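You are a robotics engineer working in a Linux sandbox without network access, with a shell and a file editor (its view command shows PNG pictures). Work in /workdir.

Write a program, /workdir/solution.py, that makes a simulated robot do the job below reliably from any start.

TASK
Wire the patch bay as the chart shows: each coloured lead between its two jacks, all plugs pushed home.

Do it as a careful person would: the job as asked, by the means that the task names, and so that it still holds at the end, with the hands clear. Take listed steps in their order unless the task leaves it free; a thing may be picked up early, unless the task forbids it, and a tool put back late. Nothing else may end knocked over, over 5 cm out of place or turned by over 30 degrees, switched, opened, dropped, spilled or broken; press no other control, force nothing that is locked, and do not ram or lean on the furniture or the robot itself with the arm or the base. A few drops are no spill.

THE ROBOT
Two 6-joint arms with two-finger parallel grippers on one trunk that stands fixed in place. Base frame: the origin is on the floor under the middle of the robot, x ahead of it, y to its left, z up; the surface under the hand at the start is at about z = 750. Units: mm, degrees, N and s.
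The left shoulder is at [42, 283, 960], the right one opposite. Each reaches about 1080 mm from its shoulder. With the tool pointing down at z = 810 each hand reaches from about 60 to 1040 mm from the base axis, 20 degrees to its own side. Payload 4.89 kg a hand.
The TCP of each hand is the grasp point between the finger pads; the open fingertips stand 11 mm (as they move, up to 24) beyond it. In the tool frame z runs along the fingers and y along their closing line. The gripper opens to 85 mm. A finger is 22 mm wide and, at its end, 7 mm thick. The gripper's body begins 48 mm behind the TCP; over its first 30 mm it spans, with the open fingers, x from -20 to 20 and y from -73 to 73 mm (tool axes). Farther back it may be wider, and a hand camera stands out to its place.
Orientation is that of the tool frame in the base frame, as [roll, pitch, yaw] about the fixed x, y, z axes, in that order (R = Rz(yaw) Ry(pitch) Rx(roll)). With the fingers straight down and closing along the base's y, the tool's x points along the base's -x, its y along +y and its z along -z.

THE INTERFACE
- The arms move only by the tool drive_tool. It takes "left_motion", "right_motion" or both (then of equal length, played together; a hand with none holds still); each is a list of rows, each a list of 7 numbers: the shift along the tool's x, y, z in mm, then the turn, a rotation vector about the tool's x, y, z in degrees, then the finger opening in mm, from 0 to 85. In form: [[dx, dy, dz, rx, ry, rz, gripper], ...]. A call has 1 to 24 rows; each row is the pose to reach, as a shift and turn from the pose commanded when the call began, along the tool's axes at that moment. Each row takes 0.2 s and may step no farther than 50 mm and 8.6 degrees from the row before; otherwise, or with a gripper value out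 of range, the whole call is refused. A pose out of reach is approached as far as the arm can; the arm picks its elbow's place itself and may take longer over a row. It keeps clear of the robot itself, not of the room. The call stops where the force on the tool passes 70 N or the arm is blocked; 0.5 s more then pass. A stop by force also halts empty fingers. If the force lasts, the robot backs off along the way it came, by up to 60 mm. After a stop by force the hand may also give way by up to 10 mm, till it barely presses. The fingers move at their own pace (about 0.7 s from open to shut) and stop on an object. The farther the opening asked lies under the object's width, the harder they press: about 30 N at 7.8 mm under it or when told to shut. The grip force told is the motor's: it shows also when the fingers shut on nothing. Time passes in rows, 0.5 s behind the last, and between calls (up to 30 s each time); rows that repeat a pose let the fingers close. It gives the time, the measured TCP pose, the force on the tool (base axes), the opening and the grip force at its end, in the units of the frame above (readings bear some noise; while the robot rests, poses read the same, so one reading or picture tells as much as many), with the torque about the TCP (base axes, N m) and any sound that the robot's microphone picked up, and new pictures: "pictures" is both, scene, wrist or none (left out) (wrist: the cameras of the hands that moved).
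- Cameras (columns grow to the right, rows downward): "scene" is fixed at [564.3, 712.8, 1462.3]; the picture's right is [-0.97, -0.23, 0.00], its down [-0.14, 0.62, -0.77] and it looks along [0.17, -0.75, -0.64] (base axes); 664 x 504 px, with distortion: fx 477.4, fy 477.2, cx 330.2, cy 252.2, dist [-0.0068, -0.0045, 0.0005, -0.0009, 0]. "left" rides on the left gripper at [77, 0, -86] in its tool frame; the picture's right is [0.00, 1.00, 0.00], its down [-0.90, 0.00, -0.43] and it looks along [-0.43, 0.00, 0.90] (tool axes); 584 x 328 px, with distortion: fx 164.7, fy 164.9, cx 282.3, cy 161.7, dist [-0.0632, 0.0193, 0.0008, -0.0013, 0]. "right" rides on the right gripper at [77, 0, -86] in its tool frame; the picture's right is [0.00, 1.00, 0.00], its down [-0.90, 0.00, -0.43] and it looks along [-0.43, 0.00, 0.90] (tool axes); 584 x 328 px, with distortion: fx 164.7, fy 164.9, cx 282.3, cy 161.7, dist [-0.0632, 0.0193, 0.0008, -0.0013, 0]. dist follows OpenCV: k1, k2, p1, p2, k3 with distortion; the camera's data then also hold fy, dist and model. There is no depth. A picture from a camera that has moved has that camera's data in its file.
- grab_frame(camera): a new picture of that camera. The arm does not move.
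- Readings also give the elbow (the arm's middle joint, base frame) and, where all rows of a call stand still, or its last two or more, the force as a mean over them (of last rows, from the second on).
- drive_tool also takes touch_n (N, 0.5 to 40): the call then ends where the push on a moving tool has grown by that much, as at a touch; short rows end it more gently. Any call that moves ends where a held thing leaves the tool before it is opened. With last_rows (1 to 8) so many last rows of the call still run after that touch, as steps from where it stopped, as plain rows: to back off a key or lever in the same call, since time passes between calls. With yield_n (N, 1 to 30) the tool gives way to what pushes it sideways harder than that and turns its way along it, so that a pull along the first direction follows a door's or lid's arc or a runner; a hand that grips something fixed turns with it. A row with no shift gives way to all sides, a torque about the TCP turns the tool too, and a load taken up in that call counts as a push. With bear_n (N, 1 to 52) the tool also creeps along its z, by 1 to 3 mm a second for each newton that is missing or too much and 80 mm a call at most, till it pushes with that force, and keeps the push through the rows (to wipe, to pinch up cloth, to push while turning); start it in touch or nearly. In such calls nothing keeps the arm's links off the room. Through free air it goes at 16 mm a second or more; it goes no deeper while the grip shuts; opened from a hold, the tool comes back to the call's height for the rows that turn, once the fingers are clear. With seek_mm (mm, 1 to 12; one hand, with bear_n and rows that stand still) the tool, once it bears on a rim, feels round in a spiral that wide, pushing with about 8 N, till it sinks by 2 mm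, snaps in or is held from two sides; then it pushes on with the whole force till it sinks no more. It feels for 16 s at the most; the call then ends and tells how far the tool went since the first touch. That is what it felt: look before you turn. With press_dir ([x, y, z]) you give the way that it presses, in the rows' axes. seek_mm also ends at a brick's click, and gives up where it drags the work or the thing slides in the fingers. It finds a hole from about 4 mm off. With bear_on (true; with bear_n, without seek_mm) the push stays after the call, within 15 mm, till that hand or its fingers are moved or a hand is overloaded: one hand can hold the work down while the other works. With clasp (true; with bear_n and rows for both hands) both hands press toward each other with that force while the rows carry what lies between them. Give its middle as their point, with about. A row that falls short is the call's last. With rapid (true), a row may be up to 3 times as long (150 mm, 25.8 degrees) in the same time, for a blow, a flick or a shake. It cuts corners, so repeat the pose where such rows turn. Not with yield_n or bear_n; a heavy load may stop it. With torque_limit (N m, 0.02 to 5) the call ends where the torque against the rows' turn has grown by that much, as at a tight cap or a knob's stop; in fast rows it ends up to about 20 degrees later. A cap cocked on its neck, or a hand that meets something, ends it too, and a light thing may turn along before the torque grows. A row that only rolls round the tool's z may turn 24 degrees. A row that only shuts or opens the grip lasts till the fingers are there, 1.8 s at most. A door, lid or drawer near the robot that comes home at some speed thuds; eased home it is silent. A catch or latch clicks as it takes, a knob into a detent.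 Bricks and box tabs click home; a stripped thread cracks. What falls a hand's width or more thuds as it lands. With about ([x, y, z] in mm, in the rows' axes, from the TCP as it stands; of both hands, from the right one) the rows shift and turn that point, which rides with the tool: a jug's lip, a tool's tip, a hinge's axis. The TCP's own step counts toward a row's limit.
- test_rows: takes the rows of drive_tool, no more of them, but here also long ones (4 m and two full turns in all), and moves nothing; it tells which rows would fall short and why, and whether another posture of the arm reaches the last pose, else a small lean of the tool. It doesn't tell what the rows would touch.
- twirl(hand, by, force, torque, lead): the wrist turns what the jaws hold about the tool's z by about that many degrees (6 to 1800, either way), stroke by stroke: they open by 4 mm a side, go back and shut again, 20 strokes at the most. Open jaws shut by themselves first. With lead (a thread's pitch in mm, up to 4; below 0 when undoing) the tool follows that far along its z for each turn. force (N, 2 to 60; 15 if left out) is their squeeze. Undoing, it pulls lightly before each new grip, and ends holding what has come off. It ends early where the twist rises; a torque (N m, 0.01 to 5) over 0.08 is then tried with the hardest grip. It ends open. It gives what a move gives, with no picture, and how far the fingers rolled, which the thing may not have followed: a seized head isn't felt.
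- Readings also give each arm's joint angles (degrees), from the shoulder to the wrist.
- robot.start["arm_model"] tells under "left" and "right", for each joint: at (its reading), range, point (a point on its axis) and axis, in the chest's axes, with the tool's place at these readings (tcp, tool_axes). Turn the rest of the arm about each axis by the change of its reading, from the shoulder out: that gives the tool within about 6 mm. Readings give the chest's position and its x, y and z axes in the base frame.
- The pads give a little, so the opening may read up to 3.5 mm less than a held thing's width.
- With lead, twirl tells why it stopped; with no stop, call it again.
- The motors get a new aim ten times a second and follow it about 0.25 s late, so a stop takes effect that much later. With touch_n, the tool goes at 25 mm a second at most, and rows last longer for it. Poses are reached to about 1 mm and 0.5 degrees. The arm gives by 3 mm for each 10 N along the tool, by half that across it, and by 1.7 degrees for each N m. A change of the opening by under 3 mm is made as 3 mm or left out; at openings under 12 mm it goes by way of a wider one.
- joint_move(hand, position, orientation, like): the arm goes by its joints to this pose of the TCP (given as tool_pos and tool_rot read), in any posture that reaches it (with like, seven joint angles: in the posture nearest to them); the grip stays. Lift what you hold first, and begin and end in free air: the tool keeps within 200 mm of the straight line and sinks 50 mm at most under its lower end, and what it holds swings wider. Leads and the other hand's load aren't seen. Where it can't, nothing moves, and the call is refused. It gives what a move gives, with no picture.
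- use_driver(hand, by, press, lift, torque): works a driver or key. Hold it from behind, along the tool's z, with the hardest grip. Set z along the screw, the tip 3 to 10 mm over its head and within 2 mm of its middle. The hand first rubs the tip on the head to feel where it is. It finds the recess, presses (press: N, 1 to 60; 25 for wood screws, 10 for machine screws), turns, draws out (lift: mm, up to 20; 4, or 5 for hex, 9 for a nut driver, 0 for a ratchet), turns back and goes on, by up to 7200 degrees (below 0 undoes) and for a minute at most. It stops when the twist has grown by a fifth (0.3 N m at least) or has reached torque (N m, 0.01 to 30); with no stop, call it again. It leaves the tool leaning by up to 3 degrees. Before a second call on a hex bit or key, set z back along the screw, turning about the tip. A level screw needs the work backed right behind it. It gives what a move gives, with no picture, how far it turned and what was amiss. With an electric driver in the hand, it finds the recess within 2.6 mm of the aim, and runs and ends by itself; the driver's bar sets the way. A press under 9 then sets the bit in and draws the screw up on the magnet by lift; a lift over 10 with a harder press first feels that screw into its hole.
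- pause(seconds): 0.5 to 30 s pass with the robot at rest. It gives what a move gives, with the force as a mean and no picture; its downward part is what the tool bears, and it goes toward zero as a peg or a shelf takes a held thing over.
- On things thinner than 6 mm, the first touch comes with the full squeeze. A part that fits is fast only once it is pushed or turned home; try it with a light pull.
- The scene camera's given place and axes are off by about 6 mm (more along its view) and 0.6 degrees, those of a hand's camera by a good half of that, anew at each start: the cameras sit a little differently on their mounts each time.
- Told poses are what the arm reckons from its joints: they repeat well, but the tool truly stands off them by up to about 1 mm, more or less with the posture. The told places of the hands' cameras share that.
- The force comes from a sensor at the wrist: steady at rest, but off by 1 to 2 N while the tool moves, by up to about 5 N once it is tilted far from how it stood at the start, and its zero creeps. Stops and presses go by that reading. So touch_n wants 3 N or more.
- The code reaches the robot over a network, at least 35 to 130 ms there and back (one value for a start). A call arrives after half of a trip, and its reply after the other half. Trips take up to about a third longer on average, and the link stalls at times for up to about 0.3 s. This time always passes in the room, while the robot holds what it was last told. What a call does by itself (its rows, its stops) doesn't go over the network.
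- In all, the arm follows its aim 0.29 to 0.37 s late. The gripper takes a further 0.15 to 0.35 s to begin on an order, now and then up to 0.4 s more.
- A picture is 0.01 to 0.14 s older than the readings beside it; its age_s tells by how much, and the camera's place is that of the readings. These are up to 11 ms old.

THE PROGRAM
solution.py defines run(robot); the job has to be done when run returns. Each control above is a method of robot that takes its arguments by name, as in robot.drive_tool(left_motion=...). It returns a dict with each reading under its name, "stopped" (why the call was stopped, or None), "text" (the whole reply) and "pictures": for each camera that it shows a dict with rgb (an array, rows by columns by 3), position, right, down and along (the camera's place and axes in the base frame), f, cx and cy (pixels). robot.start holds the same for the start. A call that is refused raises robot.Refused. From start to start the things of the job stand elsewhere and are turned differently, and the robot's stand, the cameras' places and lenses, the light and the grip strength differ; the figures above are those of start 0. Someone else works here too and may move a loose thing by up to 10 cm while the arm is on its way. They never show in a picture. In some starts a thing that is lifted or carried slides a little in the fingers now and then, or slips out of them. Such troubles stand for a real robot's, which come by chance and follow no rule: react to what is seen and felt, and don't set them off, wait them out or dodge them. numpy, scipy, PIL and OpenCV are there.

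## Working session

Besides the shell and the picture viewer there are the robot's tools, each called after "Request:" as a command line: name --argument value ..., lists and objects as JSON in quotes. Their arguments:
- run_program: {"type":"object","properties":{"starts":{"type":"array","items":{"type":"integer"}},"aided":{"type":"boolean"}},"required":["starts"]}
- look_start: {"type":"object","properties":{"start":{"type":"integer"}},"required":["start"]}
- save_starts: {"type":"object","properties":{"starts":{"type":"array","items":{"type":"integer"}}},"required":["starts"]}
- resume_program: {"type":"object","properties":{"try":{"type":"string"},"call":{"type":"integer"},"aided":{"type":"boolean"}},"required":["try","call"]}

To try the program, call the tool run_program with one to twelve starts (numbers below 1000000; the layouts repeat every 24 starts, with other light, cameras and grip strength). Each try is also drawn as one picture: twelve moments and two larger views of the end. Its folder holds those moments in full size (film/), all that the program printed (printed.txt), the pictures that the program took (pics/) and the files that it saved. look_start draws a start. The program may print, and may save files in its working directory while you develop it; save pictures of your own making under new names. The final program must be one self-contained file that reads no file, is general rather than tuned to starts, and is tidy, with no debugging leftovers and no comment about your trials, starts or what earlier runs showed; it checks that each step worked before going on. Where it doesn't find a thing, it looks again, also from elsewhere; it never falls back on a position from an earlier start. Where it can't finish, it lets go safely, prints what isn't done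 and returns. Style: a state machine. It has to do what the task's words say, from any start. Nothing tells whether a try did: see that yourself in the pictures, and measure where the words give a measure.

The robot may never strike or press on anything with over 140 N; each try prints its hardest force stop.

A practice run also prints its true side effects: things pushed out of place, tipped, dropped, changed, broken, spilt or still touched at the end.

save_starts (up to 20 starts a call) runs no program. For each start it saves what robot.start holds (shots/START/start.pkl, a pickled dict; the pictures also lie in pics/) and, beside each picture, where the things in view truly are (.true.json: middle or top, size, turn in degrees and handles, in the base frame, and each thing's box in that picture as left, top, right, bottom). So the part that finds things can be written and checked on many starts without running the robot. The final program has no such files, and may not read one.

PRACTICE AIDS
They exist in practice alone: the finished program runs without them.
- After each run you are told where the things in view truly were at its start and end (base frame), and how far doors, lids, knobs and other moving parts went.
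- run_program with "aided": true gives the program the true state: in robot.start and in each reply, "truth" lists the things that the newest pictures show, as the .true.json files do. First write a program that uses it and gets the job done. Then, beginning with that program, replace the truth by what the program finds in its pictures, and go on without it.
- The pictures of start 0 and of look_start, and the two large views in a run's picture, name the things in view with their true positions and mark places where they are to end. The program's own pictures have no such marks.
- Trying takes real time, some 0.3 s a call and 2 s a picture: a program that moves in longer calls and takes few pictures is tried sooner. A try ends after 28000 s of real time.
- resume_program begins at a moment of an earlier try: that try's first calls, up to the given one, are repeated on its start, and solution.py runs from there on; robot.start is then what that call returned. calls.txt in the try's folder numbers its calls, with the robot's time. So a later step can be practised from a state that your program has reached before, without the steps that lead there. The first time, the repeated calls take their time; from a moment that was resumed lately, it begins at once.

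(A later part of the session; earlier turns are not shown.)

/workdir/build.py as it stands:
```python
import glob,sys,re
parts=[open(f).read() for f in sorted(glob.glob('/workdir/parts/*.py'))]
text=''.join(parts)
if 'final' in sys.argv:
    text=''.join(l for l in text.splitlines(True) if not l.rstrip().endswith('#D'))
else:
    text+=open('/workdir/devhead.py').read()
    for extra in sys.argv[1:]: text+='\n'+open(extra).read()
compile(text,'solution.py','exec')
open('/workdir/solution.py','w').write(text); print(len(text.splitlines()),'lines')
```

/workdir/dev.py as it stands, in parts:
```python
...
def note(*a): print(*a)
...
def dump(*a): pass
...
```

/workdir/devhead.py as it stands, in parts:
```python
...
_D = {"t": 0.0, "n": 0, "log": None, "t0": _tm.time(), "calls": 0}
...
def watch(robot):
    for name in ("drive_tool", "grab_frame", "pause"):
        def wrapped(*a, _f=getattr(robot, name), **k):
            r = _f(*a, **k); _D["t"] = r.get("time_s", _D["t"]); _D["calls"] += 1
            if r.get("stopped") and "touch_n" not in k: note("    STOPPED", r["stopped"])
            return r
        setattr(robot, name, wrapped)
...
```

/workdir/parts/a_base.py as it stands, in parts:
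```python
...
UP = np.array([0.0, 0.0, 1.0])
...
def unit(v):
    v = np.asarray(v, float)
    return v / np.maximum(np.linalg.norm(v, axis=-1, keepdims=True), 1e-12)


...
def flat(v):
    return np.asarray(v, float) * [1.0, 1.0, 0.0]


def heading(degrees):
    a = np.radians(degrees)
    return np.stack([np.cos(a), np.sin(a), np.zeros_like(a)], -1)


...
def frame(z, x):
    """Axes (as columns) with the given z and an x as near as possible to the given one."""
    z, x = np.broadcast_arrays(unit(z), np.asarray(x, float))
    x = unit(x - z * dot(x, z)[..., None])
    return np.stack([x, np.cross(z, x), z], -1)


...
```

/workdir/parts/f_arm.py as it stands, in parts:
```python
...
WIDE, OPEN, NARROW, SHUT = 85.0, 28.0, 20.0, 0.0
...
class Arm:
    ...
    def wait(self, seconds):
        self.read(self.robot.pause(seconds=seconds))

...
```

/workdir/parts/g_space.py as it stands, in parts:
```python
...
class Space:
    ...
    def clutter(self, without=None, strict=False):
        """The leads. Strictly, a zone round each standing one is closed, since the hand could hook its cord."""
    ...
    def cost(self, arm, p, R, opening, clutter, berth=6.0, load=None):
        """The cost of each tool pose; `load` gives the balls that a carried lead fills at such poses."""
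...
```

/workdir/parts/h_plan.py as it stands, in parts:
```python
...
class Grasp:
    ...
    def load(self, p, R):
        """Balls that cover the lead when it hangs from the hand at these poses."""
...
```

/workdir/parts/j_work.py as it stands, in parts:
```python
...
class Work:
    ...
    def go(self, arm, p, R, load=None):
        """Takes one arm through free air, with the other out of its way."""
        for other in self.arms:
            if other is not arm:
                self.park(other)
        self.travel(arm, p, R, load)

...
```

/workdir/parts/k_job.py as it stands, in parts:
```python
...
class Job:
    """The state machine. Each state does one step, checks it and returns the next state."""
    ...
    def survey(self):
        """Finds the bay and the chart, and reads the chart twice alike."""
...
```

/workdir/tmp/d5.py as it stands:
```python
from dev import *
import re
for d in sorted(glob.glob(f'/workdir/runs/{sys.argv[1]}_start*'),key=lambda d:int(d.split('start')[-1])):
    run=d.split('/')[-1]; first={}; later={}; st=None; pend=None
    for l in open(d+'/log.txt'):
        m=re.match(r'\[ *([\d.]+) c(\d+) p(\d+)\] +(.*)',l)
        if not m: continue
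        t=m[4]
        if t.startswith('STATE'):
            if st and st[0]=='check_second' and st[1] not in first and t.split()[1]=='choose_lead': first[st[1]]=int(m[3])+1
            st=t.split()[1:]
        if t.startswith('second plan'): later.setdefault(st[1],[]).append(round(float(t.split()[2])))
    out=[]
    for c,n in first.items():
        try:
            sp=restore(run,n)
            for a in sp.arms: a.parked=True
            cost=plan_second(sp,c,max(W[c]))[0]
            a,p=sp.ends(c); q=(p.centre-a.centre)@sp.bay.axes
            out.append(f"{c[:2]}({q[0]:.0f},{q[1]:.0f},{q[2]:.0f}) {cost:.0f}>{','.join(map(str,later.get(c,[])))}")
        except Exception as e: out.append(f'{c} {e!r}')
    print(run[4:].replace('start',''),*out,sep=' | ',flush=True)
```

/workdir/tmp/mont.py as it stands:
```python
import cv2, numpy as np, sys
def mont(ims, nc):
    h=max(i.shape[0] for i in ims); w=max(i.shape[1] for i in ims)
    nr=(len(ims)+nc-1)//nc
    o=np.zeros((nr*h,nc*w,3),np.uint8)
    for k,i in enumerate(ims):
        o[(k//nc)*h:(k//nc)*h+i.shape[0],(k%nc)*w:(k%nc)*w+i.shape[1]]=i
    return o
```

```bash
cd /workdir && cat py; cat dev.py | head -70; python3 tmp/d6.py 018 019; ./py tmp/d5.py 019
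```

```text
#!/bin/bash
cd /workdir; PYTHONPATH=$PYTHONPATH:/workdir exec python3 "$@"
import glob,sys,pickle,json,time
def note(*a): print(*a)
for f in sorted(glob.glob('/workdir/parts/*.py')): exec(compile(open(f).read(),f,'exec'))
sys.path.insert(0,'/workdir/tmp')
from mont import mont
np.set_printoptions(suppress=True,linewidth=160,legacy="1.25")
def start_views(s):
    st=pickle.load(open(f'/workdir/shots/{s}/start.pkl','rb'))
    return st,[View(Camera(n,st['pictures'][n]),st['pictures'][n],None if n=='scene' else 85) for n in ('scene','left','right')]
def ld(run,n): return pickle.load(open(glob.glob(f'/workdir/runs/{run}*')[0]+f'/{n}.pkl','rb'))
def bgr(v): return np.ascontiguousarray((np.clip(v.rgb,0,1)*255).astype(np.uint8)[...,::-1])
class Fake:
    def __init__(s,st): s.start=st
def put(arm,p,R):
    arm.read({arm.name+'_tool_pos':p,arm.name+'_tool_rot':Rotation.from_matrix(R).as_euler('xyz',degrees=True),arm.name+'_ft_force':[0,0,0],arm.name+'_gripper_width':28})
def fake_space(s):
    st,vs=start_views(s); T=Table(vs); V=vs[0]; arms=[Arm(Fake(st),n) for n in ('left','right')]; sp=Space(arms,T)
    sp.chart=search_chart(V,T.point(T.front+400,(T.left+T.right)/2),360,bearing(T.axes[:,0])-90+np.arange(-40,41,2.))[0]
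    sp.bay=search_bay([V],T.point(T.front+280,(T.left+T.right)/2),300,bearing(T.axes[:,0])-90+np.arange(-35,36,1.),{})[0]
    sp.mark(V)
    for a in arms: put(a,*sp.rest_pose(a))
    return sp,V,sp.chart.read(V)
def draw(v,leads={},plugs=(),scale=1.0):
    im=cv2.resize(bgr(v),None,fx=scale,fy=scale,interpolation=cv2.INTER_CUBIC)
    def px(p): return tuple(np.clip((v.project(p)+.5)*scale-.5,-5000,5000).round().astype(int).tolist())
    ps=list(plugs)
    for c,l in leads.items():
        for b in l.cord: cv2.circle(im,px(b[:3]),1,(255,0,255),-1)
        ps+=l.plugs
    for p in ps:
        cv2.line(im,px(p.at(-16.)),px(p.at(16.)),(255,255,0),1); cv2.circle(im,px(p.at(TIP)),2,(0,255,255),1)
    return im
def cmp_plug(p,truth):
    if not truth: return None
    c,a=min(truth,key=lambda q:np.linalg.norm(q[0]-p.centre)); d=p.centre-c; al=d@a
    return f'along {al:.1f} off {(d-al*a).round(1)} ang {angle_between(a,p.axis):.1f} score {p.score:.2f}'
def rundir(run): return (glob.glob(f'/workdir/runs/{run}')+sorted(glob.glob(f'/workdir/runs/{run}*')))[0]
def dd(run,n):
    r=rundir(run); d=pickle.load(open(f'{r}/d/{n:03d}.pkl','rb')); d['rgb']=cv2.imread(f'{r}/d/{n:03d}.png')[...,::-1].copy(); return d
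def restore(run,n):
    """space with the state at picture n"""
    d=dd(run,n); s=int(rundir(run).split('start')[-1].split('_')[0])
    st=pickle.load(open(f'/workdir/shots/{s%24}/start.pkl','rb'))
    T=Table.__new__(Table); vars(T).update(d['table'])
    arms=[Arm(Fake(st),k) for k in ('left','right')]; sp=Space(arms,T)
    sp.bay=Bay(*d['bay']); sp.chart=Chart(*d['chart']); sp.seated=d['seated']; sp.loose={c:Plug(*v) for c,v in d['loose'].items()}
    sp.sags={c:Sag(*v) for c,v in d.get('sags',{}).items()}
    sp.lying={c:Lead(cord,[Plug(*p) for p in ps]) for c,(cord,ps) in d['lying'].items()}
    for _ in range(2):
        for a in arms: put(a,*sp.rest_pose(a)); a.stand_by()
    for a in arms: put(a,*d['arms'][a.name][:2]); a.width=d['arms'][a.name][2]
    return sp
def rview(run,n,sp=None):
    d=dd(run,n); cam=Camera(d['cam'],d); cam.mount=d['mount']; cam.gain=d['gain']; cam.mat_share=2.; cam.mat_level=d['mat_level']
    v=View(cam,d,None if d['cam']=='scene' else d['arms'][d['cam']][2]); v.truth=d['truth']; v.n=n; v.d=d
    if sp:
        keep=[(a.p,a.R,a.width) for a in sp.arms]
        for a in sp.arms: put(a,*d['arms'][a.name][:2])
        sp.mark(v,next((a for a in sp.arms if a.name==d['cam']),None))
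        for a,k in zip(sp.arms,keep): put(a,*k[:2]); a.width=k[2]
    return v
W={'red': [(0, 0), (1, 1)], 'blue': [(0, 1), (1, 0)], 'yellow': [(0, 2), (1, 3)], 'green': [(0, 3), (1, 5)], 'white': [(0, 4), (1, 4)], 'purple': [(0, 6), (1, 7)], 'orange': [(0, 7), (1, 6)]}
BGR={'red':(0,0,255),'blue':(255,80,0),'yellow':(0,230,230),'green':(0,180,0),'white':(255,255,255),'purple':(200,0,160),'orange':(0,130,255)}
def topmap(sp,extra=(),sc=1.0):
    T=sp.table; im=np.full((int(760*sc),int(1400*sc),3),60,np.uint8)
    def px(p): q=np.asarray(p)@T.axes; return int((T.left+30-q[1])*sc),int((T.front+680-q[0])*sc)
    cv2.rectangle(im,px(T.point(T.front,T.left)),px(T.point(T.back,T.right)),(90,110,90),-1)
    for b in sp.fixtures():
        for p in b.rim(4.): cv2.circle(im,px(p),1,(0,0,0),-1)
    for j in JACKS: cv2.circle(im,px(sp.bay.jack(j)),int(6*sc),BGR.get(sp.seated.get(j),(150,150,150)),-1 if j in sp.seated else 1)
red 24 pred -109.0 6.0 act -114.0 7.0 err sd 11.0 rad 42.0 1.0
blue 21 pred -114.0 9.0 act -120.0 14.0 err sd 10.0 rad 52.0 6.0
yellow 23 pred -118.0 10.0 act -127.0 12.0 err sd 6.0 rad 50.0 5.0
green 24 pred -120.0 9.0 act -120.0 13.0 err sd 7.0 rad 45.0 2.0
white 23 pred -113.0 11.0 act -125.0 13.0 err sd 8.0 rad 45.0 2.0
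purple 24 pred -137.0 16.0 act -138.0 13.0 err sd 8.0 rad 44.0 2.0
orange 25 pred -132.0 12.0 act -146.0 11.0 err sd 8.0 rad 46.0 4.0
drop 0 55 10 fell 0 err -24.0 6.0 rad 43.0 2.0 gap 42.0
drop 55 65 86 fell 0 err -9.0 8.0 rad 45.0 3.0 gap 46.0
drop 65 75 54 fell 0 err -3.0 8.0 rad 47.0 4.0 gap 51.0
drop 75 85 10 fell 0 err 8.0 5.0 rad 50.0 6.0 gap 57.0
drop 85 200 8 fell 4 err -4.0 11.0 rad 60.0 7.0 gap 61.0
pred -180 -145 9 fell 0 act -156.0 6.0
pred -145 -132 18 fell 1 act -146.0 11.0
pred -132 -120 44 fell 0 act -135.0 9.0
pred -120 -110 52 fell 2 act -121.0 12.0
pred -110 -60 45 fell 1 act -114.0 9.0
[(np.str_('blue'), -107.0, -13.0, 57.0, 92.0, 13.0, -80.0, -2.0), (np.str_('blue'), -114.0, -4.0, 57.0, 104.0, 31.0, -118.0, -38.0), (np.str_('blue'), -116.0, 16.0, 56.0, 92.0, 56.0, -70.0, -4.0), (np.str_('yellow'), -146.0, 10.0, 61.0, 122.0, -32.0, -126.0, -38.0)]
24 | re(-11,-40,25) 3>7 | bl(-1,-51,28) 3>1 | ye(-19,-45,25) 10>56 | gr(-7,-45,27) 4>3 | wh(-21,-41,26) 10>4 | pu(-27,-33,24) 4>5 | or(-33,-27,25) 6>4
30 | re(-20,-37,25) 3>4 | bl(-23,-55,25) 3>1 | ye(-26,-43,25) 5>6,2 | gr(-16,-41,24) 4>23,28,16 | wh(-23,-38,24) 7>2 | pu(-39,-19,26) 4>6 | or(-39,-18,25) 6>3
33 | re(-14,-39,24) 3>4 | bl(-14,-39,24) 3>2 | ye(-10,-46,25) 3>2 | gr(-20,-38,25) 10>10 | wh(-23,-37,26) 4>4 | pu(-35,-24,26) 4>5 | or(-36,-24,25) 4>2
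34 | re(-19,-40,29) 3>6 | bl(-40,-55,18) 3>4 | ye(-36,-32,26) 4>22,13 | gr(-25,-38,24) 4>3 | wh(-31,-34,25) 6>3 | pu(-29,-33,25) 4>3 | or(-31,-34,24) 4>2
35 | re(-13,-41,26) 3>53,5 | bl(31,-118,-38) 7>561,5 | ye(-27,-42,24) 6>2 | gr(-23,-38,25) 4>5 | wh(-39,-24,27) 18>11 | pu(-27,-36,24) 4>2 | or(-44,-14,26) 1000>1000,1000,3
37 | re(-19,-36,25) 3> | bl(-34,-44,23) 7> | ye(-37,-31,27) 4> | gr(-37,-28,26) 6> | pu(-41,-13,26) 4>
38 | re(-21,-36,24) 3>4 | bl(-27,-40,24) 4>1 | ye(-42,-30,24) 25>2 | gr(-30,-35,25) 4>24,30 | wh(-32,-30,24) 5>4 | pu(-24,-36,24) 3>4 | or(-36,-26,24) 9>12
39 | re(-14,-42,27) 3>9 | bl(-32,-45,22) 13>5 | ye(-44,-40,27) 6>8 | gr(-33,-30,25) 4>3 | wh(-17,-45,27) 3>1 | pu(-38,-21,25) 5>21 | or(-41,-13,26) 48>1000,1000,1
40 | re(-12,-40,25) 3>3 | bl(-26,-42,26) 5>7 | ye(-36,-29,25) 9>7 | gr(-30,-33,25) 4>3 | wh(-32,-29,24) 5>2 | pu(-24,-36,25) 3>2 | or(-34,-28,25) 9>6
41 | re(-12,-40,25) 3>6 | bl(56,-70,-4) 28>50 | ye(-48,-37,24) 1000>1000,29 | gr(-18,-42,26) 4>6 | wh(-33,-36,27) 15>11 | pu(-29,-28,24) 4>3 | or(-31,-28,24) 4>3
42 | re(-20,-36,24) 3>3 | bl(-24,-40,26) 4>3 | ye(-30,-39,25) 7>5 | gr(-16,-42,25) 4>3 | wh(-15,-41,25) 3>1 | pu(-37,-22,27) 5>21 | or(-41,-16,25) 29>17
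45 | re(-24,-33,24) 3>9 | bl(-50,-29,24) 32>1000,1000 | ye(-32,-126,-38) 5>4 | gr(-30,-34,25) 4>4 | wh(-30,-33,26) 3>1 | pu(-34,-25,27) 4>3 | or(-41,-15,27) 31>35
```

```bash
cd /workdir && ls runs/019_start24 | head -20; head -c 1500 runs/019_start24/calls.txt; echo; grep -h "tug" runs/01[89]_start*/log.txt | cut -c1-260 | head -50
```

```text
calls.txt
d
film
film.png
log.txt
pics
printed.txt
solution.py
1 3.6 s drive_tool
2 5.5 s drive_tool
3 9.5 s drive_tool
4 11.4 s drive_tool
5 11.5 s grab_frame
6 12.0 s grab_frame
7 12.5 s grab_frame
8 16.9 s drive_tool
9 17.0 s grab_frame
10 22.4 s drive_tool
11 22.5 s grab_frame
12 24.9 s drive_tool
13 25.0 s grab_frame
14 28.9 s drive_tool
15 29.0 s grab_frame
16 34.6 s drive_tool
17 35.6 s drive_tool
18 35.7 s grab_frame
19 48.4 s drive_tool
20 48.5 s grab_frame
21 54.5 s drive_tool
22 55.8 s drive_tool
23 55.9 s grab_frame
24 61.1 s drive_tool
25 61.2 s grab_frame
26 64.7 s drive_tool
27 64.8 s grab_frame
28 67.2 s drive_tool
29 67.2 s grab_frame
30 72.1 s drive_tool
31 72.2 s grab_frame
32 85.4 s drive_tool
33 86.7 s drive_tool
34 86.8 s grab_frame
35 87.0 s grab_frame
36 91.5 s drive_tool
37 91.6 s grab_frame
38 94.8 s drive_tool
39 94.8 s grab_frame
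40 101.5 s drive_tool
41 102.4 s drive_tool
42 102.5 s grab_frame
43 108.5 s drive_tool
44 113.3 s drive_tool
45 113.4 s grab_frame
46 116.6 s drive_tool
47 117.6 s drive_tool
48 118.5 s drive_tool
49 120.5 s drive_tool
50 122.1 s drive_tool
51 139.7 s drive_tool
52 146.9 s drive_tool
53 154.1 s drive_tool
54 155.7 s pause
55 155.8 s grab_frame
56 158.4 s drive_tool
57 160.0 s pause
58 160.1 s grab_frame
59 164.4 s drive_tool
60 165.4 s drive_tool
61 165.4 s grab_frame
62 166.6 s drive_tool
63 167.5 s drive_tool
64 168.5 s drive_tool
65 169.7 s drive_tool
66 171.8 s drive_tool
67 172.9 s drive_tool
68 174.1 s drive_tool
69 175.3 s drive_tool
70 176.2 s drive_tool
71 177.4 s drive_tool
[2236.0 c1029 p213]     tug stopped in row 14 (right hand): the force on the tool changed by as much as was asked; the commanded pose now lies on th [ 4.1  0.2 -0.7] [ 2.6 -0.2  1.3] [834.  14. 872.] 11
[ 187.7 c51 p20]     tug stopped in row 24 (left hand): the force on the tool changed by as much as was asked; the commanded pose now lies on the [-0.4  0.1 -0.4] [1.  1.  0.7] [ 341.  639. 1024.] 23
[ 194.6 c53 p20]     tug stopped in row 14 (left hand): the force on the tool changed by as much as was asked; the commanded pose now lies on the [ 0.7 -1.7 -0.5] [ 0.5 -0.8 -0.3] [ 395.  625. 1011.] 30
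[ 202.5 c55 p20]     tug stopped in row 11 (left hand): the force on the tool changed by as much as was asked; the commanded pose now lies on the [-0.8 -4.5 -0.8] [-0.3 -2.4 -0.4] [ 452.  622. 1021.] 36
[ 133.4 c48 p20]     tug stopped in row 21 (right hand): the force on the tool changed by as much as was asked; the commanded pose now lies on th [-0.2 -0.7  0.1] [-0.8 -0.7 -0.9] [ 674.   60. 1038.] 42
[ 400.8 c157 p43]     tug stopped in row 24 (right hand): the force on the tool changed by as much as was asked; the commanded pose now lies on th [-0.5 -0.2  0.1] [-0.7 -0.2 -0.6] [ 698.   -3. 1050.] 47
[1549.4 c667 p155]     tug stopped in row 20 (right hand): the force on the tool changed by as much as was asked; the commanded pose now lies on th [-0.6 -0.2  0.4] [-1.4  0.   0.2] [638. 148. 945.] 41
[2101.4 c966 p210]     tug stopped in row 13 (left hand): the force on the tool changed by as much as was asked; the commanded pose now lies on the [ 0.1 -1.8 -1.3] [ 2.3 -2.3 -0.5] [762.  14. 867.] 10
[2221.2 c1010 p223]     tug stopped in row 15 (left hand): the force on the tool changed by as much as was asked; the commanded pose now lies on the [-1.2 -0.3 -0.1] [ 0.2 -1.  -0.2] [763.   6. 869.] 12
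[1201.7 c505 p110]     tug stopped in row 24 (right hand): the force on the tool changed by as much as was asked; the commanded pose now lies on th [-1.4  0.4  0. ] [-2.1  2.8 -0.9] [ 804. -276. 1017.] 22
[1292.5 c536 p119]     tug stopped in row 24 (right hand): the force on the tool changed by as much as was asked; the commanded pose now lies on th [-1.9  1.6 -0.9] [-1.9  2.3 -1.6] [ 809. -309. 1023.] 21
[1299.7 c538 p119]     tug stopped in row 19 (right hand): the force on the tool changed by as much as was asked; the commanded pose now lies on th [-0.1 -1.2 -0.4] [-0.4 -0.1 -0.1] [ 782. -244. 1004.] 33
[2230.4 c1054 p206]     tug stopped in row 15 (right hand): the force on the tool changed by as much as was asked; the commanded pose now lies on th [ 1.3 -1.9  1.7] [ 1.5 -0.6  1.4] [790.   6. 870.] 14
[1326.2 c578 p127]     tug stopped in row 19 (right hand): the force on the tool changed by as much as was asked; the commanded pose now lies on th [-1.5  0.2 -0.1] [-2.3  0.1  0.1] [640.  99. 980.] 41
[1596.2 c720 p151]     tug stopped in row 24 (left hand): the force on the tool changed by as much as was asked; the commanded pose now lies on the [0.7 2.7 0.1] [ 0.8  1.9 -0.4] [ 749. -119.  871.] 23
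[ 134.3 c50 p20]     tug stopped in row 24 (right hand): the force on the tool changed by as much as was asked; the commanded pose now lies on th [ 0.1 -0.1 -0.4] [ 0.2  1.2 -1. ] [ 653.   47. 1065.] 23
[ 361.0 c145 p38]     tug stopped in row 21 (right hand): the force on the tool changed by as much as was asked; the commanded pose now lies on th [ 0.7  1.7 -0.8] [ 0.8  0.6 -0.2] [ 754.  -69. 1053.] 42
[ 597.3 c245 p60]     tug stopped in row 24 (right hand): the force on the tool changed by as much as was asked; the commanded pose now lies on th [ 0.1 -0.5  0.3] [ 0.2  0.  -0.6] [ 663. -206. 1051.] 23
[1073.2 c450 p100]     tug stopped in row 24 (right hand): the force on the tool changed by as much as was asked; the commanded pose now lies on th [-0.5 -1.2  0.3] [-0.2 -0.8 -0.3] [ 681.  116. 1029.] 23
[1247.6 c533 p117]     tug stopped in row 16 (right hand): the force on the tool changed by as much as was asked; the commanded pose now lies on th [ 0.6  3.  -1.5] [ 0.2  4.  -1.7] [ 883. -328.  910.] 14
[1256.0 c535 p117]     tug stopped in row 14 (right hand): the force on the tool changed by as much as was asked; the commanded pose now lies on th [ 0.5  1.1 -0.3] [ 0.5  1.9 -1. ] [ 879. -277.  977.] 21
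[2417.4 c1074 p217]     tug stopped in row 17 (left hand): the force on the tool changed by as much as was asked; the commanded pose now lies on the [-0.2 -3.2 -1.6] [-0.6 -3.1 -1.4] [797.  31. 871.] 15
[1068.8 c453 p102]     tug stopped in row 17 (right hand): the force on the tool changed by as much as was asked; the commanded pose now lies on th [ 2.3 -0.3 -2. ] [ 2.3 -0.1 -1.4] [ 645.  112. 1040.] 63
[1281.2 c543 p120]     tug stopped in row 21 (right hand): the force on the tool changed by as much as was asked; the commanded pose now lies on th [ 2.8  0.5 -2.9] [ 1.4  0.3 -1.9] [ 687. -198. 1045.] 43
[2489.9 c1150 p212]     tug stopped in row 7 (left hand): the force on the tool changed by as much as was asked; the commanded pose now lies on the  [ -1.1  -0.6 -17.1] [ -1.1   1.6 -15.1] [828.  50. 970.] 5
[2499.2 c1152 p212]     tug stopped in row 8 (left hand): the force on the tool changed by as much as was asked; the commanded pose now lies on the  [ -0.4  -2.  -19.7] [ -0.9   3.6 -13.3] [ 802.   33. 1000.] 6
[2503.5 c1154 p212]     tug stopped in row 4 (left hand): the force on the tool changed by as much as was asked; the commanded pose now lies on the  [  0.4  -0.6 -17.9] [  0.3   4.5 -13. ] [ 803.   34. 1003.] 2
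[2507.9 c1156 p212]     tug stopped in row 4 (left hand): the force on the tool changed by as much as was asked; the commanded pose now lies on the  [  0.   -1.2 -18. ] [  0.    4.4 -12.8] [ 803.   36. 1007.] 2
[2519.7 c1161 p212]     tug stopped in row 2 (left hand): the force on the tool changed by as much as was asked; the commanded pose now lies on the  [ -0.9   0.2 -16.3] [  0.3   2.6 -15.4] [ 782.   26. 1002.] 0
[2527.1 c1165 p212]     tug stopped in row 3 (left hand): the force on the tool changed by as much as was asked; the commanded pose now lies on the  [  0.1  -2.3 -18.9] [  0.2   2.  -15.7] [ 782.   25. 1002.] 1
[2532.9 c1168 p212]     tug stopped in row 3 (left hand): the force on the tool changed by as much as was asked; the commanded pose now lies on the  [  0.    0.4 -16.5] [  0.5   3.6 -13.8] [ 782.   27. 1002.] 1
[2538.1 c1171 p212]     tug stopped in row 2 (left hand): the force on the tool changed by as much as was asked; the commanded pose now lies on the  [ -1.3   2.1 -14.7] [  0.1   4.1 -14.2] [ 782.   26. 1005.] 0
[2543.1 c1174 p212]     tug stopped in row 3 (left hand): the force on the tool changed by as much as was asked; the commanded pose now lies on the  [  0.9   1.7 -14.9] [ -0.1   4.4 -13.6] [ 782.   27. 1002.] 1
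[2549.8 c1177 p212]     tug stopped in row 3 (left hand): the force on the tool changed by as much as was asked; the commanded pose now lies on the  [ -1.2   3.3 -14.6] [ -4.    5.1 -13. ] [ 780.   28. 1000.] 2
[2555.8 c1180 p212]     tug stopped in row 3 (left hand): the force on the tool changed by as much as was asked; the commanded pose now lies on the  [  0.    2.2 -15. ] [ -0.8   5.  -13.1] [ 781.   29. 1002.] 1
[2562.8 c1183 p212]     tug stopped in row 4 (left hand): the force on the tool changed by as much as was asked; the commanded pose now lies on the  [ -1.4   3.9 -14. ] [ -5.4   4.8 -13.1] [ 778.   30. 1001.] 2
[2569.1 c1186 p212]     tug stopped in row 3 (left hand): the force on the tool changed by as much as was asked; the commanded pose now lies on the  [ -0.6   2.8 -14.3] [  0.    5.1 -12. ] [ 780.   30. 1002.] 1
[2575.8 c1189 p212]     tug stopped in row 3 (left hand): the force on the tool changed by as much as was asked; the commanded pose now lies on the  [ -2.3   4.2 -13.6] [ -5.6   4.6 -13. ] [ 778.   31. 1000.] 1
[2581.9 c1192 p212]     tug stopped in row 3 (left hand): the force on the tool changed by as much as was asked; the commanded pose now lies on the  [  0.1   2.6 -14.5] [  0.1   5.7 -11.7] [ 779.   32. 1000.] 1
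[2588.7 c1195 p212]     tug stopped in row 3 (left hand): the force on the tool changed by as much as was asked; the commanded pose now lies on the  [ -2.    4.  -13.9] [ -5.8   4.2 -13.1] [776.  33. 998.] 2
[2594.6 c1198 p212]     tug stopped in row 3 (left hand): the force on the tool changed by as much as was asked; the commanded pose now lies on the  [ -0.9   3.2 -13.6] [  0.1   5.4 -12. ] [778.  34. 999.] 1
[2600.9 c1201 p212]     tug stopped in row 3 (left hand): the force on the tool changed by as much as was asked; the commanded pose now lies on the  [ -2.1   4.1 -13.9] [ -5.7   3.9 -12.8] [776.  34. 996.] 1
[2606.8 c1204 p212]     tug stopped in row 3 (left hand): the force on the tool changed by as much as was asked; the commanded pose now lies on the  [ -0.7   3.3 -13.2] [  0.5   5.3 -12.1] [779.  36. 994.] 1
[2613.2 c1207 p212]     tug stopped in row 3 (left hand): the force on the tool changed by as much as was asked; the commanded pose now lies on the  [ -1.2   3.8 -14.2] [ -4.3   4.9 -13.1] [777.  36. 992.] 1
[2618.8 c1210 p212]     tug stopped in row 3 (left hand): the force on the tool changed by as much as was asked; the commanded pose now lies on the  [ -1.7   2.8 -14.2] [  0.2   4.6 -12.8] [779.  37. 992.] 1
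[2624.4 c1213 p212]     tug stopped in row 3 (left hand): the force on the tool changed by as much as was asked; the commanded pose now lies on the  [ -2.9   3.5 -13.8] [ -0.6   6.  -12.6] [779.  37. 992.] 1
[2629.4 c1216 p212]     tug stopped in row 2 (left hand): the force on the tool changed by as much as was asked; the commanded pose now lies on the  [ -1.3   3.3 -13.3] [  0.6   4.9 -13.2] [780.  38. 988.] 0
[2635.7 c1219 p212]     tug stopped in row 3 (left hand): the force on the tool changed by as much as was asked; the commanded pose now lies on the  [ -1.5   3.7 -14.2] [ -4.3   5.4 -13.2] [777.  39. 986.] 1
[2641.8 c1222 p212]     tug stopped in row 3 (left hand): the force on the tool changed by as much as was asked; the commanded pose now lies on the  [  0.5   2.  -14.8] [  0.5   5.  -12.6] [779.  38. 985.] 1
[2648.0 c1225 p212]     tug stopped in row 3 (left hand): the force on the tool changed by as much as was asked; the commanded pose now lies on the  [ -1.1   3.7 -14.7] [ -3.4   4.5 -13.6] [776.  40. 983.] 1
```

```bash
cd /workdir && cat > tmp/x_bias.py <<'E'
def run(robot):
    watch(robot)
    job = Job(robot); job.survey()
    w, sp = job.work, job.space
    rec = []
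    rng = np.random.default_rng(1)
    for arm in job.arms:
        k = 0
        while k < 22:
            z = unit(-UP + 0.9 * flat(rng.normal(size=3)))
            R = frame(z, heading(rng.uniform(0, 360)))
            p = flat(arm.kinematics.base) + heading(rng.uniform(-30, 30)) * rng.uniform(450, 700) + UP * rng.uniform(1000, 1150)
            if sp.cost(arm, p, R, OPEN, sp.clutter(strict=True), 18.0) > 2: continue
            try: w.go(arm, p, R)
            except Setback as e: note(e); continue
            k += 1
            f0 = arm.force; arm.wait(0.5); f1 = arm.force; arm.wait(1.0); f2 = arm.force
            rec.append((arm.name, _D["t"], arm.R, f0, f1, f2))
            if k % 7 == 0:
                for _ in range(8): arm.wait(30)
                rec.append((arm.name, _D["t"], arm.R, arm.force, arm.force, arm.force))
    _pk.dump((rec, {a: robot.start[a + "_tool_rot"] for a in ("left", "right")}), open("rec.pkl", "wb"))
    job.finish = None
E
python3 build.py tmp/x_bias.py
```

```text
2715 lines
```

Request:
run_program --starts '[0,1,2,3]' --aided true

```text
start 0: the program ran to its end; ended at 1824 s after 199 calls; force stops 0; side effects: none; picture: runs/020_start0/film.png
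truly, at the start (base frame, mm): red lead middle [697.0, 156.0, 762.0]; red plug middle [645.0, 232.0, 757.0], turned -157.0 degrees; red plug middle [681.0, 249.0, 757.0], turned -156.0 degrees; blue lead middle [847.0, -541.0, 756.0]; blue plug middle [940.0, -553.0, 757.0], turned 68.0 degrees; blue plug middle [927.0, -591.0, 757.0], turned 71.0 degrees; yellow lead middle [735.0, -526.0, 762.0]; yellow plug middle [820.0, -491.0, 757.0], turned 102.0 degrees; yellow plug middle [830.0, -523.0, 760.0], turned 96.0 degrees; green lead middle [882.0, 252.0, 762.0]; green plug middle [790.0, 235.0, 757.0], turned -91.0 degrees; green plug middle [790.0, 275.0, 757.0], turned -91.0 degrees; white lead middle [865.0, 190.0, 762.0]; white plug middle [785.0, 143.0, 757.0], turned -71.0 degrees; white plug middle [771.0, 180.0, 757.0], turned -71.0 degrees; purple lead middle [631.0, -415.0, 762.0]
truly, at the end (base frame, mm): red lead middle [697.0, 156.0, 762.0]; red plug middle [645.0, 232.0, 757.0], turned -157.0 degrees; red plug middle [681.0, 249.0, 757.0], turned -156.0 degrees; blue lead middle [847.0, -541.0, 756.0]; blue plug middle [940.0, -553.0, 757.0], turned 68.0 degrees; blue plug middle [927.0, -591.0, 757.0], turned 71.0 degrees; yellow lead middle [735.0, -526.0, 762.0]; yellow plug middle [820.0, -491.0, 757.0], turned 102.0 degrees; yellow plug middle [830.0, -523.0, 760.0], turned 96.0 degrees; green lead middle [882.0, 252.0, 762.0]; green plug middle [790.0, 235.0, 757.0], turned -91.0 degrees; green plug middle [790.0, 275.0, 757.0], turned -91.0 degrees; white lead middle [865.0, 190.0, 762.0]; white plug middle [785.0, 143.0, 757.0], turned -71.0 degrees; white plug middle [771.0, 180.0, 757.0], turned -71.0 degrees; purple lead middle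 [631.0, -415.0, 762.0]

start 1: the program ran to its end; ended at 1844 s after 199 calls; force stops 0; side effects: none; picture: runs/020_start1/film.png
truly, at the start (base frame, mm): red lead middle [651.0, 119.0, 762.0]; red plug middle [690.0, 203.0, 757.0], turned 144.0 degrees; red plug middle [722.0, 180.0, 757.0], turned 144.0 degrees; blue lead middle [916.0, -446.0, 754.0]; blue plug middle [1007.0, -470.0, 757.0], turned 59.0 degrees; blue plug middle [989.0, -506.0, 757.0], turned 64.0 degrees; yellow lead middle [807.0, -459.0, 762.0]; yellow plug middle [897.0, -435.0, 757.0], turned 117.0 degrees; yellow plug middle [900.0, -475.0, 757.0], turned 85.0 degrees; green lead middle [919.0, 322.0, 762.0]; green plug middle [837.0, 286.0, 757.0], turned -77.0 degrees; green plug middle [828.0, 298.0, 757.0], turned -63.0 degrees; white lead middle [895.0, 188.0, 762.0]; white plug middle [803.0, 191.0, 757.0], turned -103.0 degrees; white plug middle [811.0, 230.0, 757.0], turned -103.0 degrees; purple lead middle [671.0, -344.0, 762.0]
truly, at the end (base frame, mm): red lead middle [651.0, 119.0, 762.0]; red plug middle [690.0, 203.0, 757.0], turned 144.0 degrees; red plug middle [722.0, 180.0, 757.0], turned 144.0 degrees; blue lead middle [916.0, -446.0, 754.0]; blue plug middle [1007.0, -470.0, 757.0], turned 59.0 degrees; blue plug middle [989.0, -506.0, 757.0], turned 64.0 degrees; yellow lead middle [807.0, -459.0, 762.0]; yellow plug middle [897.0, -435.0, 757.0], turned 117.0 degrees; yellow plug middle [900.0, -475.0, 757.0], turned 85.0 degrees; green lead middle [919.0, 322.0, 762.0]; green plug middle [837.0, 286.0, 757.0], turned -77.0 degrees; green plug middle [828.0, 298.0, 757.0], turned -63.0 degrees; white lead middle [895.0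, 188.0, 762.0]; white plug middle [803.0, 191.0, 757.0], turned -103.0 degrees; white plug middle [811.0, 230.0, 757.0], turned -103.0 degrees; purple lead middle [671.0, -344.0, 762.0]

start 2: the program ran to its end; ended at 1849 s after 205 calls; force stops 0; side effects: none; picture: runs/020_start2/film.png
truly, at the start (base frame, mm): red lead middle [660.0, 152.0, 762.0]; red plug middle [641.0, 243.0, 757.0], turned 180.0 degrees; red plug middle [681.0, 244.0, 757.0], turned 180.0 degrees; blue lead middle [836.0, -457.0, 762.0]; blue plug middle [928.0, -450.0, 757.0], turned 82.0 degrees; blue plug middle [923.0, -490.0, 757.0], turned 82.0 degrees; yellow lead middle [834.0, -360.0, 755.0]; yellow plug middle [928.0, -365.0, 757.0], turned 73.0 degrees; yellow plug middle [919.0, -405.0, 757.0], turned 74.0 degrees; green lead middle [805.0, 350.0, 760.0]; green plug middle [713.0, 370.0, 757.0], turned -114.0 degrees; green plug middle [731.0, 411.0, 759.0], turned -126.0 degrees; white lead middle [943.0, 185.0, 762.0]; white plug middle [851.0, 203.0, 757.0], turned -112.0 degrees; white plug middle [865.0, 240.0, 757.0], turned -112.0 degrees; purple lead middle [724.0, -364.0, 762.0]
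truly, at the end (base frame, mm): red lead middle [660.0, 152.0, 762.0]; red plug middle [641.0, 243.0, 757.0], turned 180.0 degrees; red plug middle [681.0, 244.0, 757.0], turned 180.0 degrees; blue lead middle [836.0, -457.0, 762.0]; blue plug middle [928.0, -450.0, 757.0], turned 82.0 degrees; blue plug middle [923.0, -490.0, 757.0], turned 82.0 degrees; yellow lead middle [834.0, -360.0, 755.0]; yellow plug middle [928.0, -365.0, 757.0], turned 73.0 degrees; yellow plug middle [919.0, -405.0, 757.0], turned 74.0 degrees; green lead middle [805.0, 350.0, 760.0]; green plug middle [713.0, 370.0, 757.0], turned -114.0 degrees; green plug middle [731.0, 411.0, 759.0], turned -126.0 degrees; white lead middle [943.0, 185.0, 762.0]; white plug middle [851.0, 203.0, 757.0], turned -112.0 degrees; white plug middle [865.0, 240.0, 757.0], turned -112.0 degrees; purple lead middle [724.0, -364.0, 762.0]

start 3: the program ran to its end; ended at 1815 s after 200 calls; force stops 0; side effects: none; picture: runs/020_start3/film.png
truly, at the start (base frame, mm): red lead middle [279.0, 574.0, 762.0]; red plug middle [228.0, 651.0, 757.0], turned -158.0 degrees; red plug middle [265.0, 666.0, 757.0], turned -157.0 degrees; blue lead middle [921.0, 194.0, 762.0]; blue plug middle [945.0, 284.0, 757.0], turned 153.0 degrees; blue plug middle [981.0, 266.0, 757.0], turned 153.0 degrees; yellow lead middle [810.0, 245.0, 762.0]; yellow plug middle [863.0, 320.0, 757.0], turned 133.0 degrees; yellow plug middle [891.0, 292.0, 757.0], turned 133.0 degrees; green lead middle [375.0, 872.0, 762.0]; green plug middle [322.0, 796.0, 757.0], turned -46.0 degrees; green plug middle [294.0, 824.0, 757.0], turned -46.0 degrees; white lead middle [398.0, 815.0, 761.0]; white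 plug middle [377.0, 724.0, 757.0], turned -23.0 degrees; white plug middle [340.0, 739.0, 757.0], turned -23.0 degrees; purple lead middle [798.0, 309.0, 762.0]
truly, at the end (base frame, mm): red lead middle [279.0, 574.0, 762.0]; red plug middle [228.0, 651.0, 757.0], turned -158.0 degrees; red plug middle [265.0, 666.0, 757.0], turned -157.0 degrees; blue lead middle [921.0, 194.0, 762.0]; blue plug middle [945.0, 284.0, 757.0], turned 153.0 degrees; blue plug middle [981.0, 266.0, 757.0], turned 153.0 degrees; yellow lead middle [810.0, 245.0, 762.0]; yellow plug middle [863.0, 320.0, 757.0], turned 133.0 degrees; yellow plug middle [891.0, 292.0, 757.0], turned 133.0 degrees; green lead middle [375.0, 872.0, 762.0]; green plug middle [322.0, 796.0, 757.0], turned -46.0 degrees; green plug middle [294.0, 824.0, 757.0], turned -46.0 degrees; white lead middle [398.0, 815.0, 761.0]; white plug middle [377.0, 724.0, 757.0], turned -23.0 degrees; white plug middle [340.0, 739.0, 757.0], turned -23.0 degrees; purple lead middle [798.0, 309.0, 762.0]
```

```bash
cd /workdir && cat > tmp/bias.py <<'E'
import pickle,glob,numpy as np
from scipy.spatial.transform import Rotation
np.set_printoptions(suppress=True,precision=2,linewidth=160)
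for d in sorted(glob.glob('/workdir/runs/020_start*')):
    rec,r0=pickle.load(open(d+'/rec.pkl','rb'))
    for name in ('left','right'):
        rs=[r for r in rec if r[0]==name]
        R0=Rotation.from_euler('xyz',r0[name],degrees=True).as_matrix()
        t=np.array([r[1] for r in rs]); R=np.array([r[2] for r in rs]); f0,f1,f2=(np.array([r[k] for r in rs]) for k in (3,4,5))
        print(d[-6:],name,'|f| max',np.linalg.norm(f2,axis=1).max().round(2),'f0-f2',np.linalg.norm(f0-f2,axis=1).mean().round(2),np.linalg.norm(f0-f2,axis=1).max().round(2),'f1-f2',np.linalg.norm(f1-f2,axis=1).max().round(2),end=' | ')
        # model: F = R b + c (+ R d t)
        for drift in (0,1):
            A=np.concatenate([R,np.broadcast_to(np.eye(3),R.shape)]+[R*t[:,None,None]/1000]*drift,2).reshape(-1,6+3*drift)
            x=np.linalg.lstsq(A,f2.ravel(),rcond=None)[0]; res=np.linalg.norm((A@x).reshape(-1,3)-f2,axis=1)
            print(x,'res',res.mean().round(2),res.max().round(2),end=' | ')
        print()
E
python3 tmp/bias.py
```

```text
start0 left |f| max 2.4 f0-f2 0.36 0.73 f1-f2 0.83 | [ 0.28  0.25  0.24  0.15 -0.23 -0.44] res 1.21 2.27 | [ 0.32 -0.12 -0.15  0.12 -0.2  -0.58 -0.14  0.9   0.74] res 1.16 2.22 | 
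start0 right |f| max 5.05 f0-f2 0.23 0.44 f1-f2 0.44 | [ 0.22  0.27 -0.68  0.26  1.92  0.84] res 2.62 4.37 | [ 4.31  1.74 -0.56  0.09  1.77  1.04 -3.09 -1.18  0.01] res 2.46 5.46 | 
start1 left |f| max 2.48 f0-f2 0.24 0.79 f1-f2 0.42 | [ 0.12  0.28  1.32 -0.07  0.39  0.39] res 1.04 2.16 | [-0.04  0.01  0.63 -0.1   0.45  0.25  0.37  0.62  1.53] res 0.95 2.09 | 
start1 right |f| max 3.11 f0-f2 0.31 0.67 f1-f2 0.55 | [-0.14  0.1  -0.78 -0.82  1.25 -1.19] res 1.22 2.45 | [-1.14 -0.73  0.49 -0.84  1.24 -1.17  0.77  0.63 -0.95] res 1.17 2.13 | 
start2 left |f| max 5.3 f0-f2 0.35 0.7 f1-f2 0.73 | [ 0.17  0.06  0.19  0.44 -2.13  0.72] res 1.9 3.79 | [ 0.07  1.08  0.21  0.48 -2.08  1.    0.36 -2.56  0.41] res 1.74 3.72 | 
start2 right |f| max 2.69 f0-f2 0.43 1.0 f1-f2 0.73 | [ 0.55  0.53  1.11 -0.17  0.63 -0.1 ] res 1.66 2.67 | [ 1.47  1.99  0.81 -0.22  0.69 -0.17 -0.7  -1.1   0.2 ] res 1.63 2.69 | 
start3 left |f| max 5.23 f0-f2 0.37 0.82 f1-f2 0.6 | [-0.32  0.21 -0.45  0.42 -1.67 -0.86] res 2.56 4.64 | [-0.61  0.29 -0.42  0.43 -1.68 -0.81  0.74 -0.18 -0.01] res 2.54 4.78 | 
start3 right |f| max 3.91 f0-f2 0.35 1.1 f1-f2 0.55 | [ 0.25  0.03  0.99 -0.39  0.61  0.95] res 1.01 3.7 | [ 1.15  1.31  0.73 -0.36  0.63  0.85 -0.69 -0.98  0.15] res 0.98 3.25 | 
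```

```bash
cd /workdir && cat > tmp/bias.py <<'E'
import pickle,glob,numpy as np
from scipy.spatial.transform import Rotation
np.set_printoptions(suppress=True,precision=2,linewidth=200)
for d in sorted(glob.glob('/workdir/runs/020_start*')):
    rec,r0=pickle.load(open(d+'/rec.pkl','rb'))
    for name in ('left','right'):
        rs=[r for r in rec if r[0]==name]
        R0=Rotation.from_euler('xyz',r0[name],degrees=True).as_matrix()
        t=np.array([r[1] for r in rs]); R=np.array([r[2] for r in rs]); f0,f1,f2=(np.array([r[k] for r in rs]) for k in (3,4,5))
        ft=np.einsum('nij,ni->nj',R,f2); g=R[:,2,:]-R0[2]
        print(d[-6:],name,end=' ')
        for A in (g,np.c_[g,np.ones(len(g))],np.c_[g,np.ones(len(g)),t/1000]):
            x=np.linalg.lstsq(A,ft,rcond=None)[0]; res=np.linalg.norm(A@x-ft,axis=1)
            print('res',res.mean().round(2),res.max().round(2),end=' | ')
        print(x.tolist().__repr__()[:0],np.round(x,1).tolist())
E
python3 tmp/bias.py
```

```text
start0 left res 1.21 2.38 | res 1.1 2.43 | res 1.06 2.23 |  [[-0.5, 0.4, -1.1], [-0.5, -0.5, -0.0], [-0.6, 0.9, -1.9], [0.3, -0.3, 0.6], [0.4, 0.6, 1.1]]
start0 right res 2.91 6.04 | res 2.9 6.16 | res 2.57 5.62 |  [[1.0, 0.5, 0.2], [-1.4, 1.5, -0.4], [4.1, 1.1, -4.4], [5.2, 0.1, -0.5], [-4.6, -0.5, 0.5]]
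start1 left res 0.97 2.08 | res 0.94 2.07 | res 0.91 2.09 |  [[-0.7, 0.6, -0.8], [0.2, 0.1, 0.3], [-0.6, -1.0, 2.5], [0.1, 0.2, 0.2], [0.3, 1.3, 0.0]]
start1 right res 1.78 2.79 | res 1.71 2.87 | res 1.65 2.66 |  [[-1.2, -1.1, -0.0], [0.6, -1.2, -0.3], [1.3, 0.5, -2.5], [-1.0, -1.8, 2.2], [0.1, 0.9, -1.1]]
start2 left res 2.47 4.0 | res 2.43 4.2 | res 2.24 4.01 |  [[2.7, -1.4, -1.6], [-2.7, 1.8, -0.2], [-2.4, 0.7, -0.7], [-0.1, 0.9, -1.1], [3.2, -3.9, 2.2]]
start2 right res 1.46 2.81 | res 1.44 2.7 | res 1.4 2.65 |  [[0.6, 0.4, -0.7], [-1.0, -1.4, 0.5], [1.8, 0.5, 1.6], [0.9, 1.5, -0.1], [-0.7, -1.1, 0.5]]
start3 left res 2.3 5.63 | res 2.28 5.63 | res 2.13 5.75 |  [[0.1, 3.5, -3.1], [-3.3, -1.1, 0.3], [-4.2, -0.9, -1.6], [-0.8, 0.1, 0.2], [4.5, 1.1, 0.4]]
start3 right res 0.98 3.91 | res 0.95 3.9 | res 0.95 3.35 |  [[0.2, -1.0, -0.7], [0.1, 0.5, -0.2], [-1.0, 0.3, 0.3], [1.4, 1.4, -0.0], [-0.7, -1.1, -0.0]]
```

```bash
cd /workdir && cat > tmp/bias.py <<'E'
import pickle,glob,numpy as np
from scipy.spatial.transform import Rotation
np.set_printoptions(suppress=True,precision=1,linewidth=200)
for d in sorted(glob.glob('/workdir/runs/020_start*'))[:4]:
    rec,r0=pickle.load(open(d+'/rec.pkl','rb'))
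    for name in ('left','right'):
        rs=[r for r in rec if r[0]==name]
        R0=Rotation.from_euler('xyz',r0[name],degrees=True).as_matrix()
        t=np.array([r[1] for r in rs]); R=np.array([r[2] for r in rs]); f0,f1,f2=(np.array([r[k] for r in rs]) for k in (3,4,5))
        ft=np.einsum('nij,ni->nj',R,f2); g=R.reshape(-1,9)
        print(d[-6:],name,end=' ')
        for F in (f2,ft):
          for A in (np.c_[g,np.ones(len(g))],):
            x=np.linalg.lstsq(A,F,rcond=None)[0]; res=np.linalg.norm(A@x-F,axis=1)
            print('res',res.mean().round(2),res.max().round(2),end=' | ')
        print()
        if d.endswith('0') and name=='right':
            for a,b,c,e in zip(t,R,f2,ft): print(round(a),b[:,2],round(np.degrees(np.arctan2(b[1,0],b[0,0]))),c,e)
E
python3 tmp/bias.py
```

```text
start0 left res 0.52 1.06 | res 0.49 1.06 | 
start0 right res 0.39 0.98 | res 1.46 2.84 | 
925 [ 0.1 -0.8 -0.6] 20 [-0.3  3.2  0.6] [ 0.7 -1.4 -2.9]
931 [-0.6  0.1 -0.8] 15 [-0.3  1.1 -1.2] [ 0.7 -0.9  1.2]
938 [ 0.6 -0.  -0.8] 20 [0.4 0.4 1.9] [ 1.5  0.  -1.3]
946 [ 0.3  0.8 -0.5] 175 [ 2.7 -0.5  3.8] [-4.1  1.8 -1.5]
953 [-0.1 -0.7 -0.7] 110 [-0.7  3.3 -0.8] [ 3.1 -0.1 -1.6]
960 [ 0.6  0.3 -0.8] 13 [ 1.5 -0.4  3. ] [ 3.   0.5 -1.6]
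967 [-0.1 -0.8 -0.5] 129 [-0.9  3.9 -0.5] [ 2.8  0.  -2.9]
1212 [-0.1 -0.8 -0.5] 129 [-1.2  4.  -0.3] [ 2.8 -0.3 -3.1]
1218 [ 0.7  0.4 -0.6] 86 [1.8 0.  4.2] [ 2.8  3.4 -1.1]
1223 [ 0.6 -0.2 -0.8] 65 [0.4 1.2 1.8] [ 1.5  0.9 -1.3]
1234 [ 0.9  0.  -0.5] -42 [1.2 0.9 4. ] [ 3.2 -2.6 -1. ]
1241 [-0.3  0.2 -0.9] -76 [ 0.   0.4 -0.8] [-0.1 -0.3  0.8]
1251 [ 0.4 -0.5 -0.8] 53 [0.1 2.2 1.4] [ 1.6  0.  -2.1]
1262 [-0.1  0.7 -0.7] -76 [ 1.3 -0.3  2. ] [-0.9 -1.4 -1.8]
1272 [ 0.7 -0.5 -0.5] 52 [1.  3.2 3.3] [ 3.2  2.3 -2.6]
1517 [ 0.7 -0.5 -0.5] 52 [1.  3.6 3.2] [ 3.5  2.1 -2.7]
1524 [ 0.   0.8 -0.6] -6 [ 1.6 -0.2  2.6] [ 1.4 -2.1 -1.7]
1536 [ 0.5  0.2 -0.9] -108 [0.4 1.  2. ] [-1.7 -0.6 -1.3]
1541 [-0.3 -0.4 -0.8] -125 [-0.9  3.2 -1.8] [-2.8  2.5  0.5]
1547 [ 0.8  0.2 -0.5] -112 [1.5 1.8 4.1] [-4.4 -1.6 -0.5]
1555 [-0.4 -0.5 -0.7] 96 [-1.9  3.5 -1. ] [ 3.6 -1.9 -0.4]
1568 [-0.4 -0.7 -0.6] -36 [-1.5  4.8 -0.5] [-4.1 -1.4 -2.7]
1571 [-0.4 -0.6 -0.7] -46 [-1.5  4.4 -0.5] [-4.2 -0.8 -2. ]
1816 [-0.4 -0.6 -0.7] -46 [-1.7  4.2 -0.6] [-4.2 -0.6 -1.7]
1824 [ 0.   0.9 -0.5] 171 [1.3 0.4 3.1] [-0.7  3.1 -1.2]
start1 left res 0.45 1.07 | res 0.55 1.05 | 
start1 right res 0.39 0.95 | res 0.47 1.09 | 
start2 left res 0.38 0.9 | res 1.42 2.45 | 
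start2 right res 0.38 0.79 | res 0.84 1.3 | 
start3 left res 0.48 0.85 | res 1.84 3.34 | 
start3 right res 0.8 2.09 | res 0.78 2.0 | 
```

```bash
cd /workdir && cat > tmp/bias.py <<'E'
import pickle,glob,numpy as np
from scipy.spatial.transform import Rotation
np.set_printoptions(suppress=True,precision=1,linewidth=200)
for d in sorted(glob.glob('/workdir/runs/020_start*'))[:4]:
    rec,r0=pickle.load(open(d+'/rec.pkl','rb'))
    for name in ('left','right'):
        rs=[r for r in rec if r[0]==name]
        R0=Rotation.from_euler('xyz',r0[name],degrees=True).as_matrix()
        t=np.array([r[1] for r in rs]); R=np.array([r[2] for r in rs]); f0,f1,f2=(np.array([r[k] for r in rs]) for k in (3,4,5))
        g=R[:,:,2]-R0[:,2]
        print(d[-6:],name,end=' ')
        for A in (g,np.c_[g,np.ones(len(g))],np.c_[g,np.ones(len(g)),t/1000]):
            x=np.linalg.lstsq(A,f2,rcond=None)[0]; res=np.linalg.norm(A@x-f2,axis=1)
            print('res',res.mean().round(2),res.max().round(2),end=' | ')
        print(np.round(x,1).tolist())
E
python3 tmp/bias.py
```

```text
start0 left res 0.72 1.77 | res 0.67 1.3 | res 0.64 1.21 | [[0.0, -0.5, -1.3], [-0.2, 0.4, 1.7], [1.3, -2.1, 1.1], [-0.1, 0.1, -0.7], [-0.4, 1.0, 0.0]]
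start0 right res 0.64 1.51 | res 0.61 1.04 | res 0.43 0.78 | [[1.1, -0.7, 2.8], [1.6, -2.7, 1.6], [1.9, 2.7, 4.2], [0.6, -1.2, -0.7], [-0.8, 1.5, 0.3]]
start1 left res 0.73 1.58 | res 0.63 1.26 | res 0.59 1.05 | [[0.8, -0.3, -1.1], [-0.3, 2.2, 0.8], [1.7, -1.0, -0.2], [-0.5, 0.3, -0.2], [0.1, 1.2, -0.2]]
start1 right res 0.66 1.26 | res 0.47 1.01 | res 0.42 0.94 | [[-1.2, 0.7, -0.7], [0.2, -0.5, -1.8], [-0.0, 0.5, 0.1], [-1.7, 0.3, -1.0], [0.7, 0.5, 0.3]]
start2 left res 0.52 1.18 | res 0.46 1.07 | res 0.43 0.93 | [[-0.4, -3.1, 0.4], [-2.1, -0.5, -0.0], [0.4, -4.8, 0.9], [0.3, -0.3, 0.4], [0.5, 0.7, -0.4]]
start2 right res 0.5 0.8 | res 0.45 0.84 | res 0.42 0.73 | [[2.7, -1.4, 1.7], [-2.0, 0.2, 1.9], [-1.9, -0.8, 0.2], [0.2, -0.6, -0.4], [-0.1, 0.8, 0.1]]
start3 left res 0.63 1.18 | res 0.58 1.11 | res 0.56 1.08 | [[-3.7, -1.0, -2.1], [1.1, 2.9, 0.1], [4.0, -3.4, 0.7], [0.2, -0.5, -0.3], [-0.7, 0.1, -0.1]]
start3 right res 0.93 3.81 | res 0.87 3.77 | res 0.83 3.79 | [[0.2, 0.8, 1.6], [0.8, 0.4, -1.5], [1.6, 0.3, -0.3], [0.6, 1.2, -1.2], [-0.6, -0.9, 0.3]]
```

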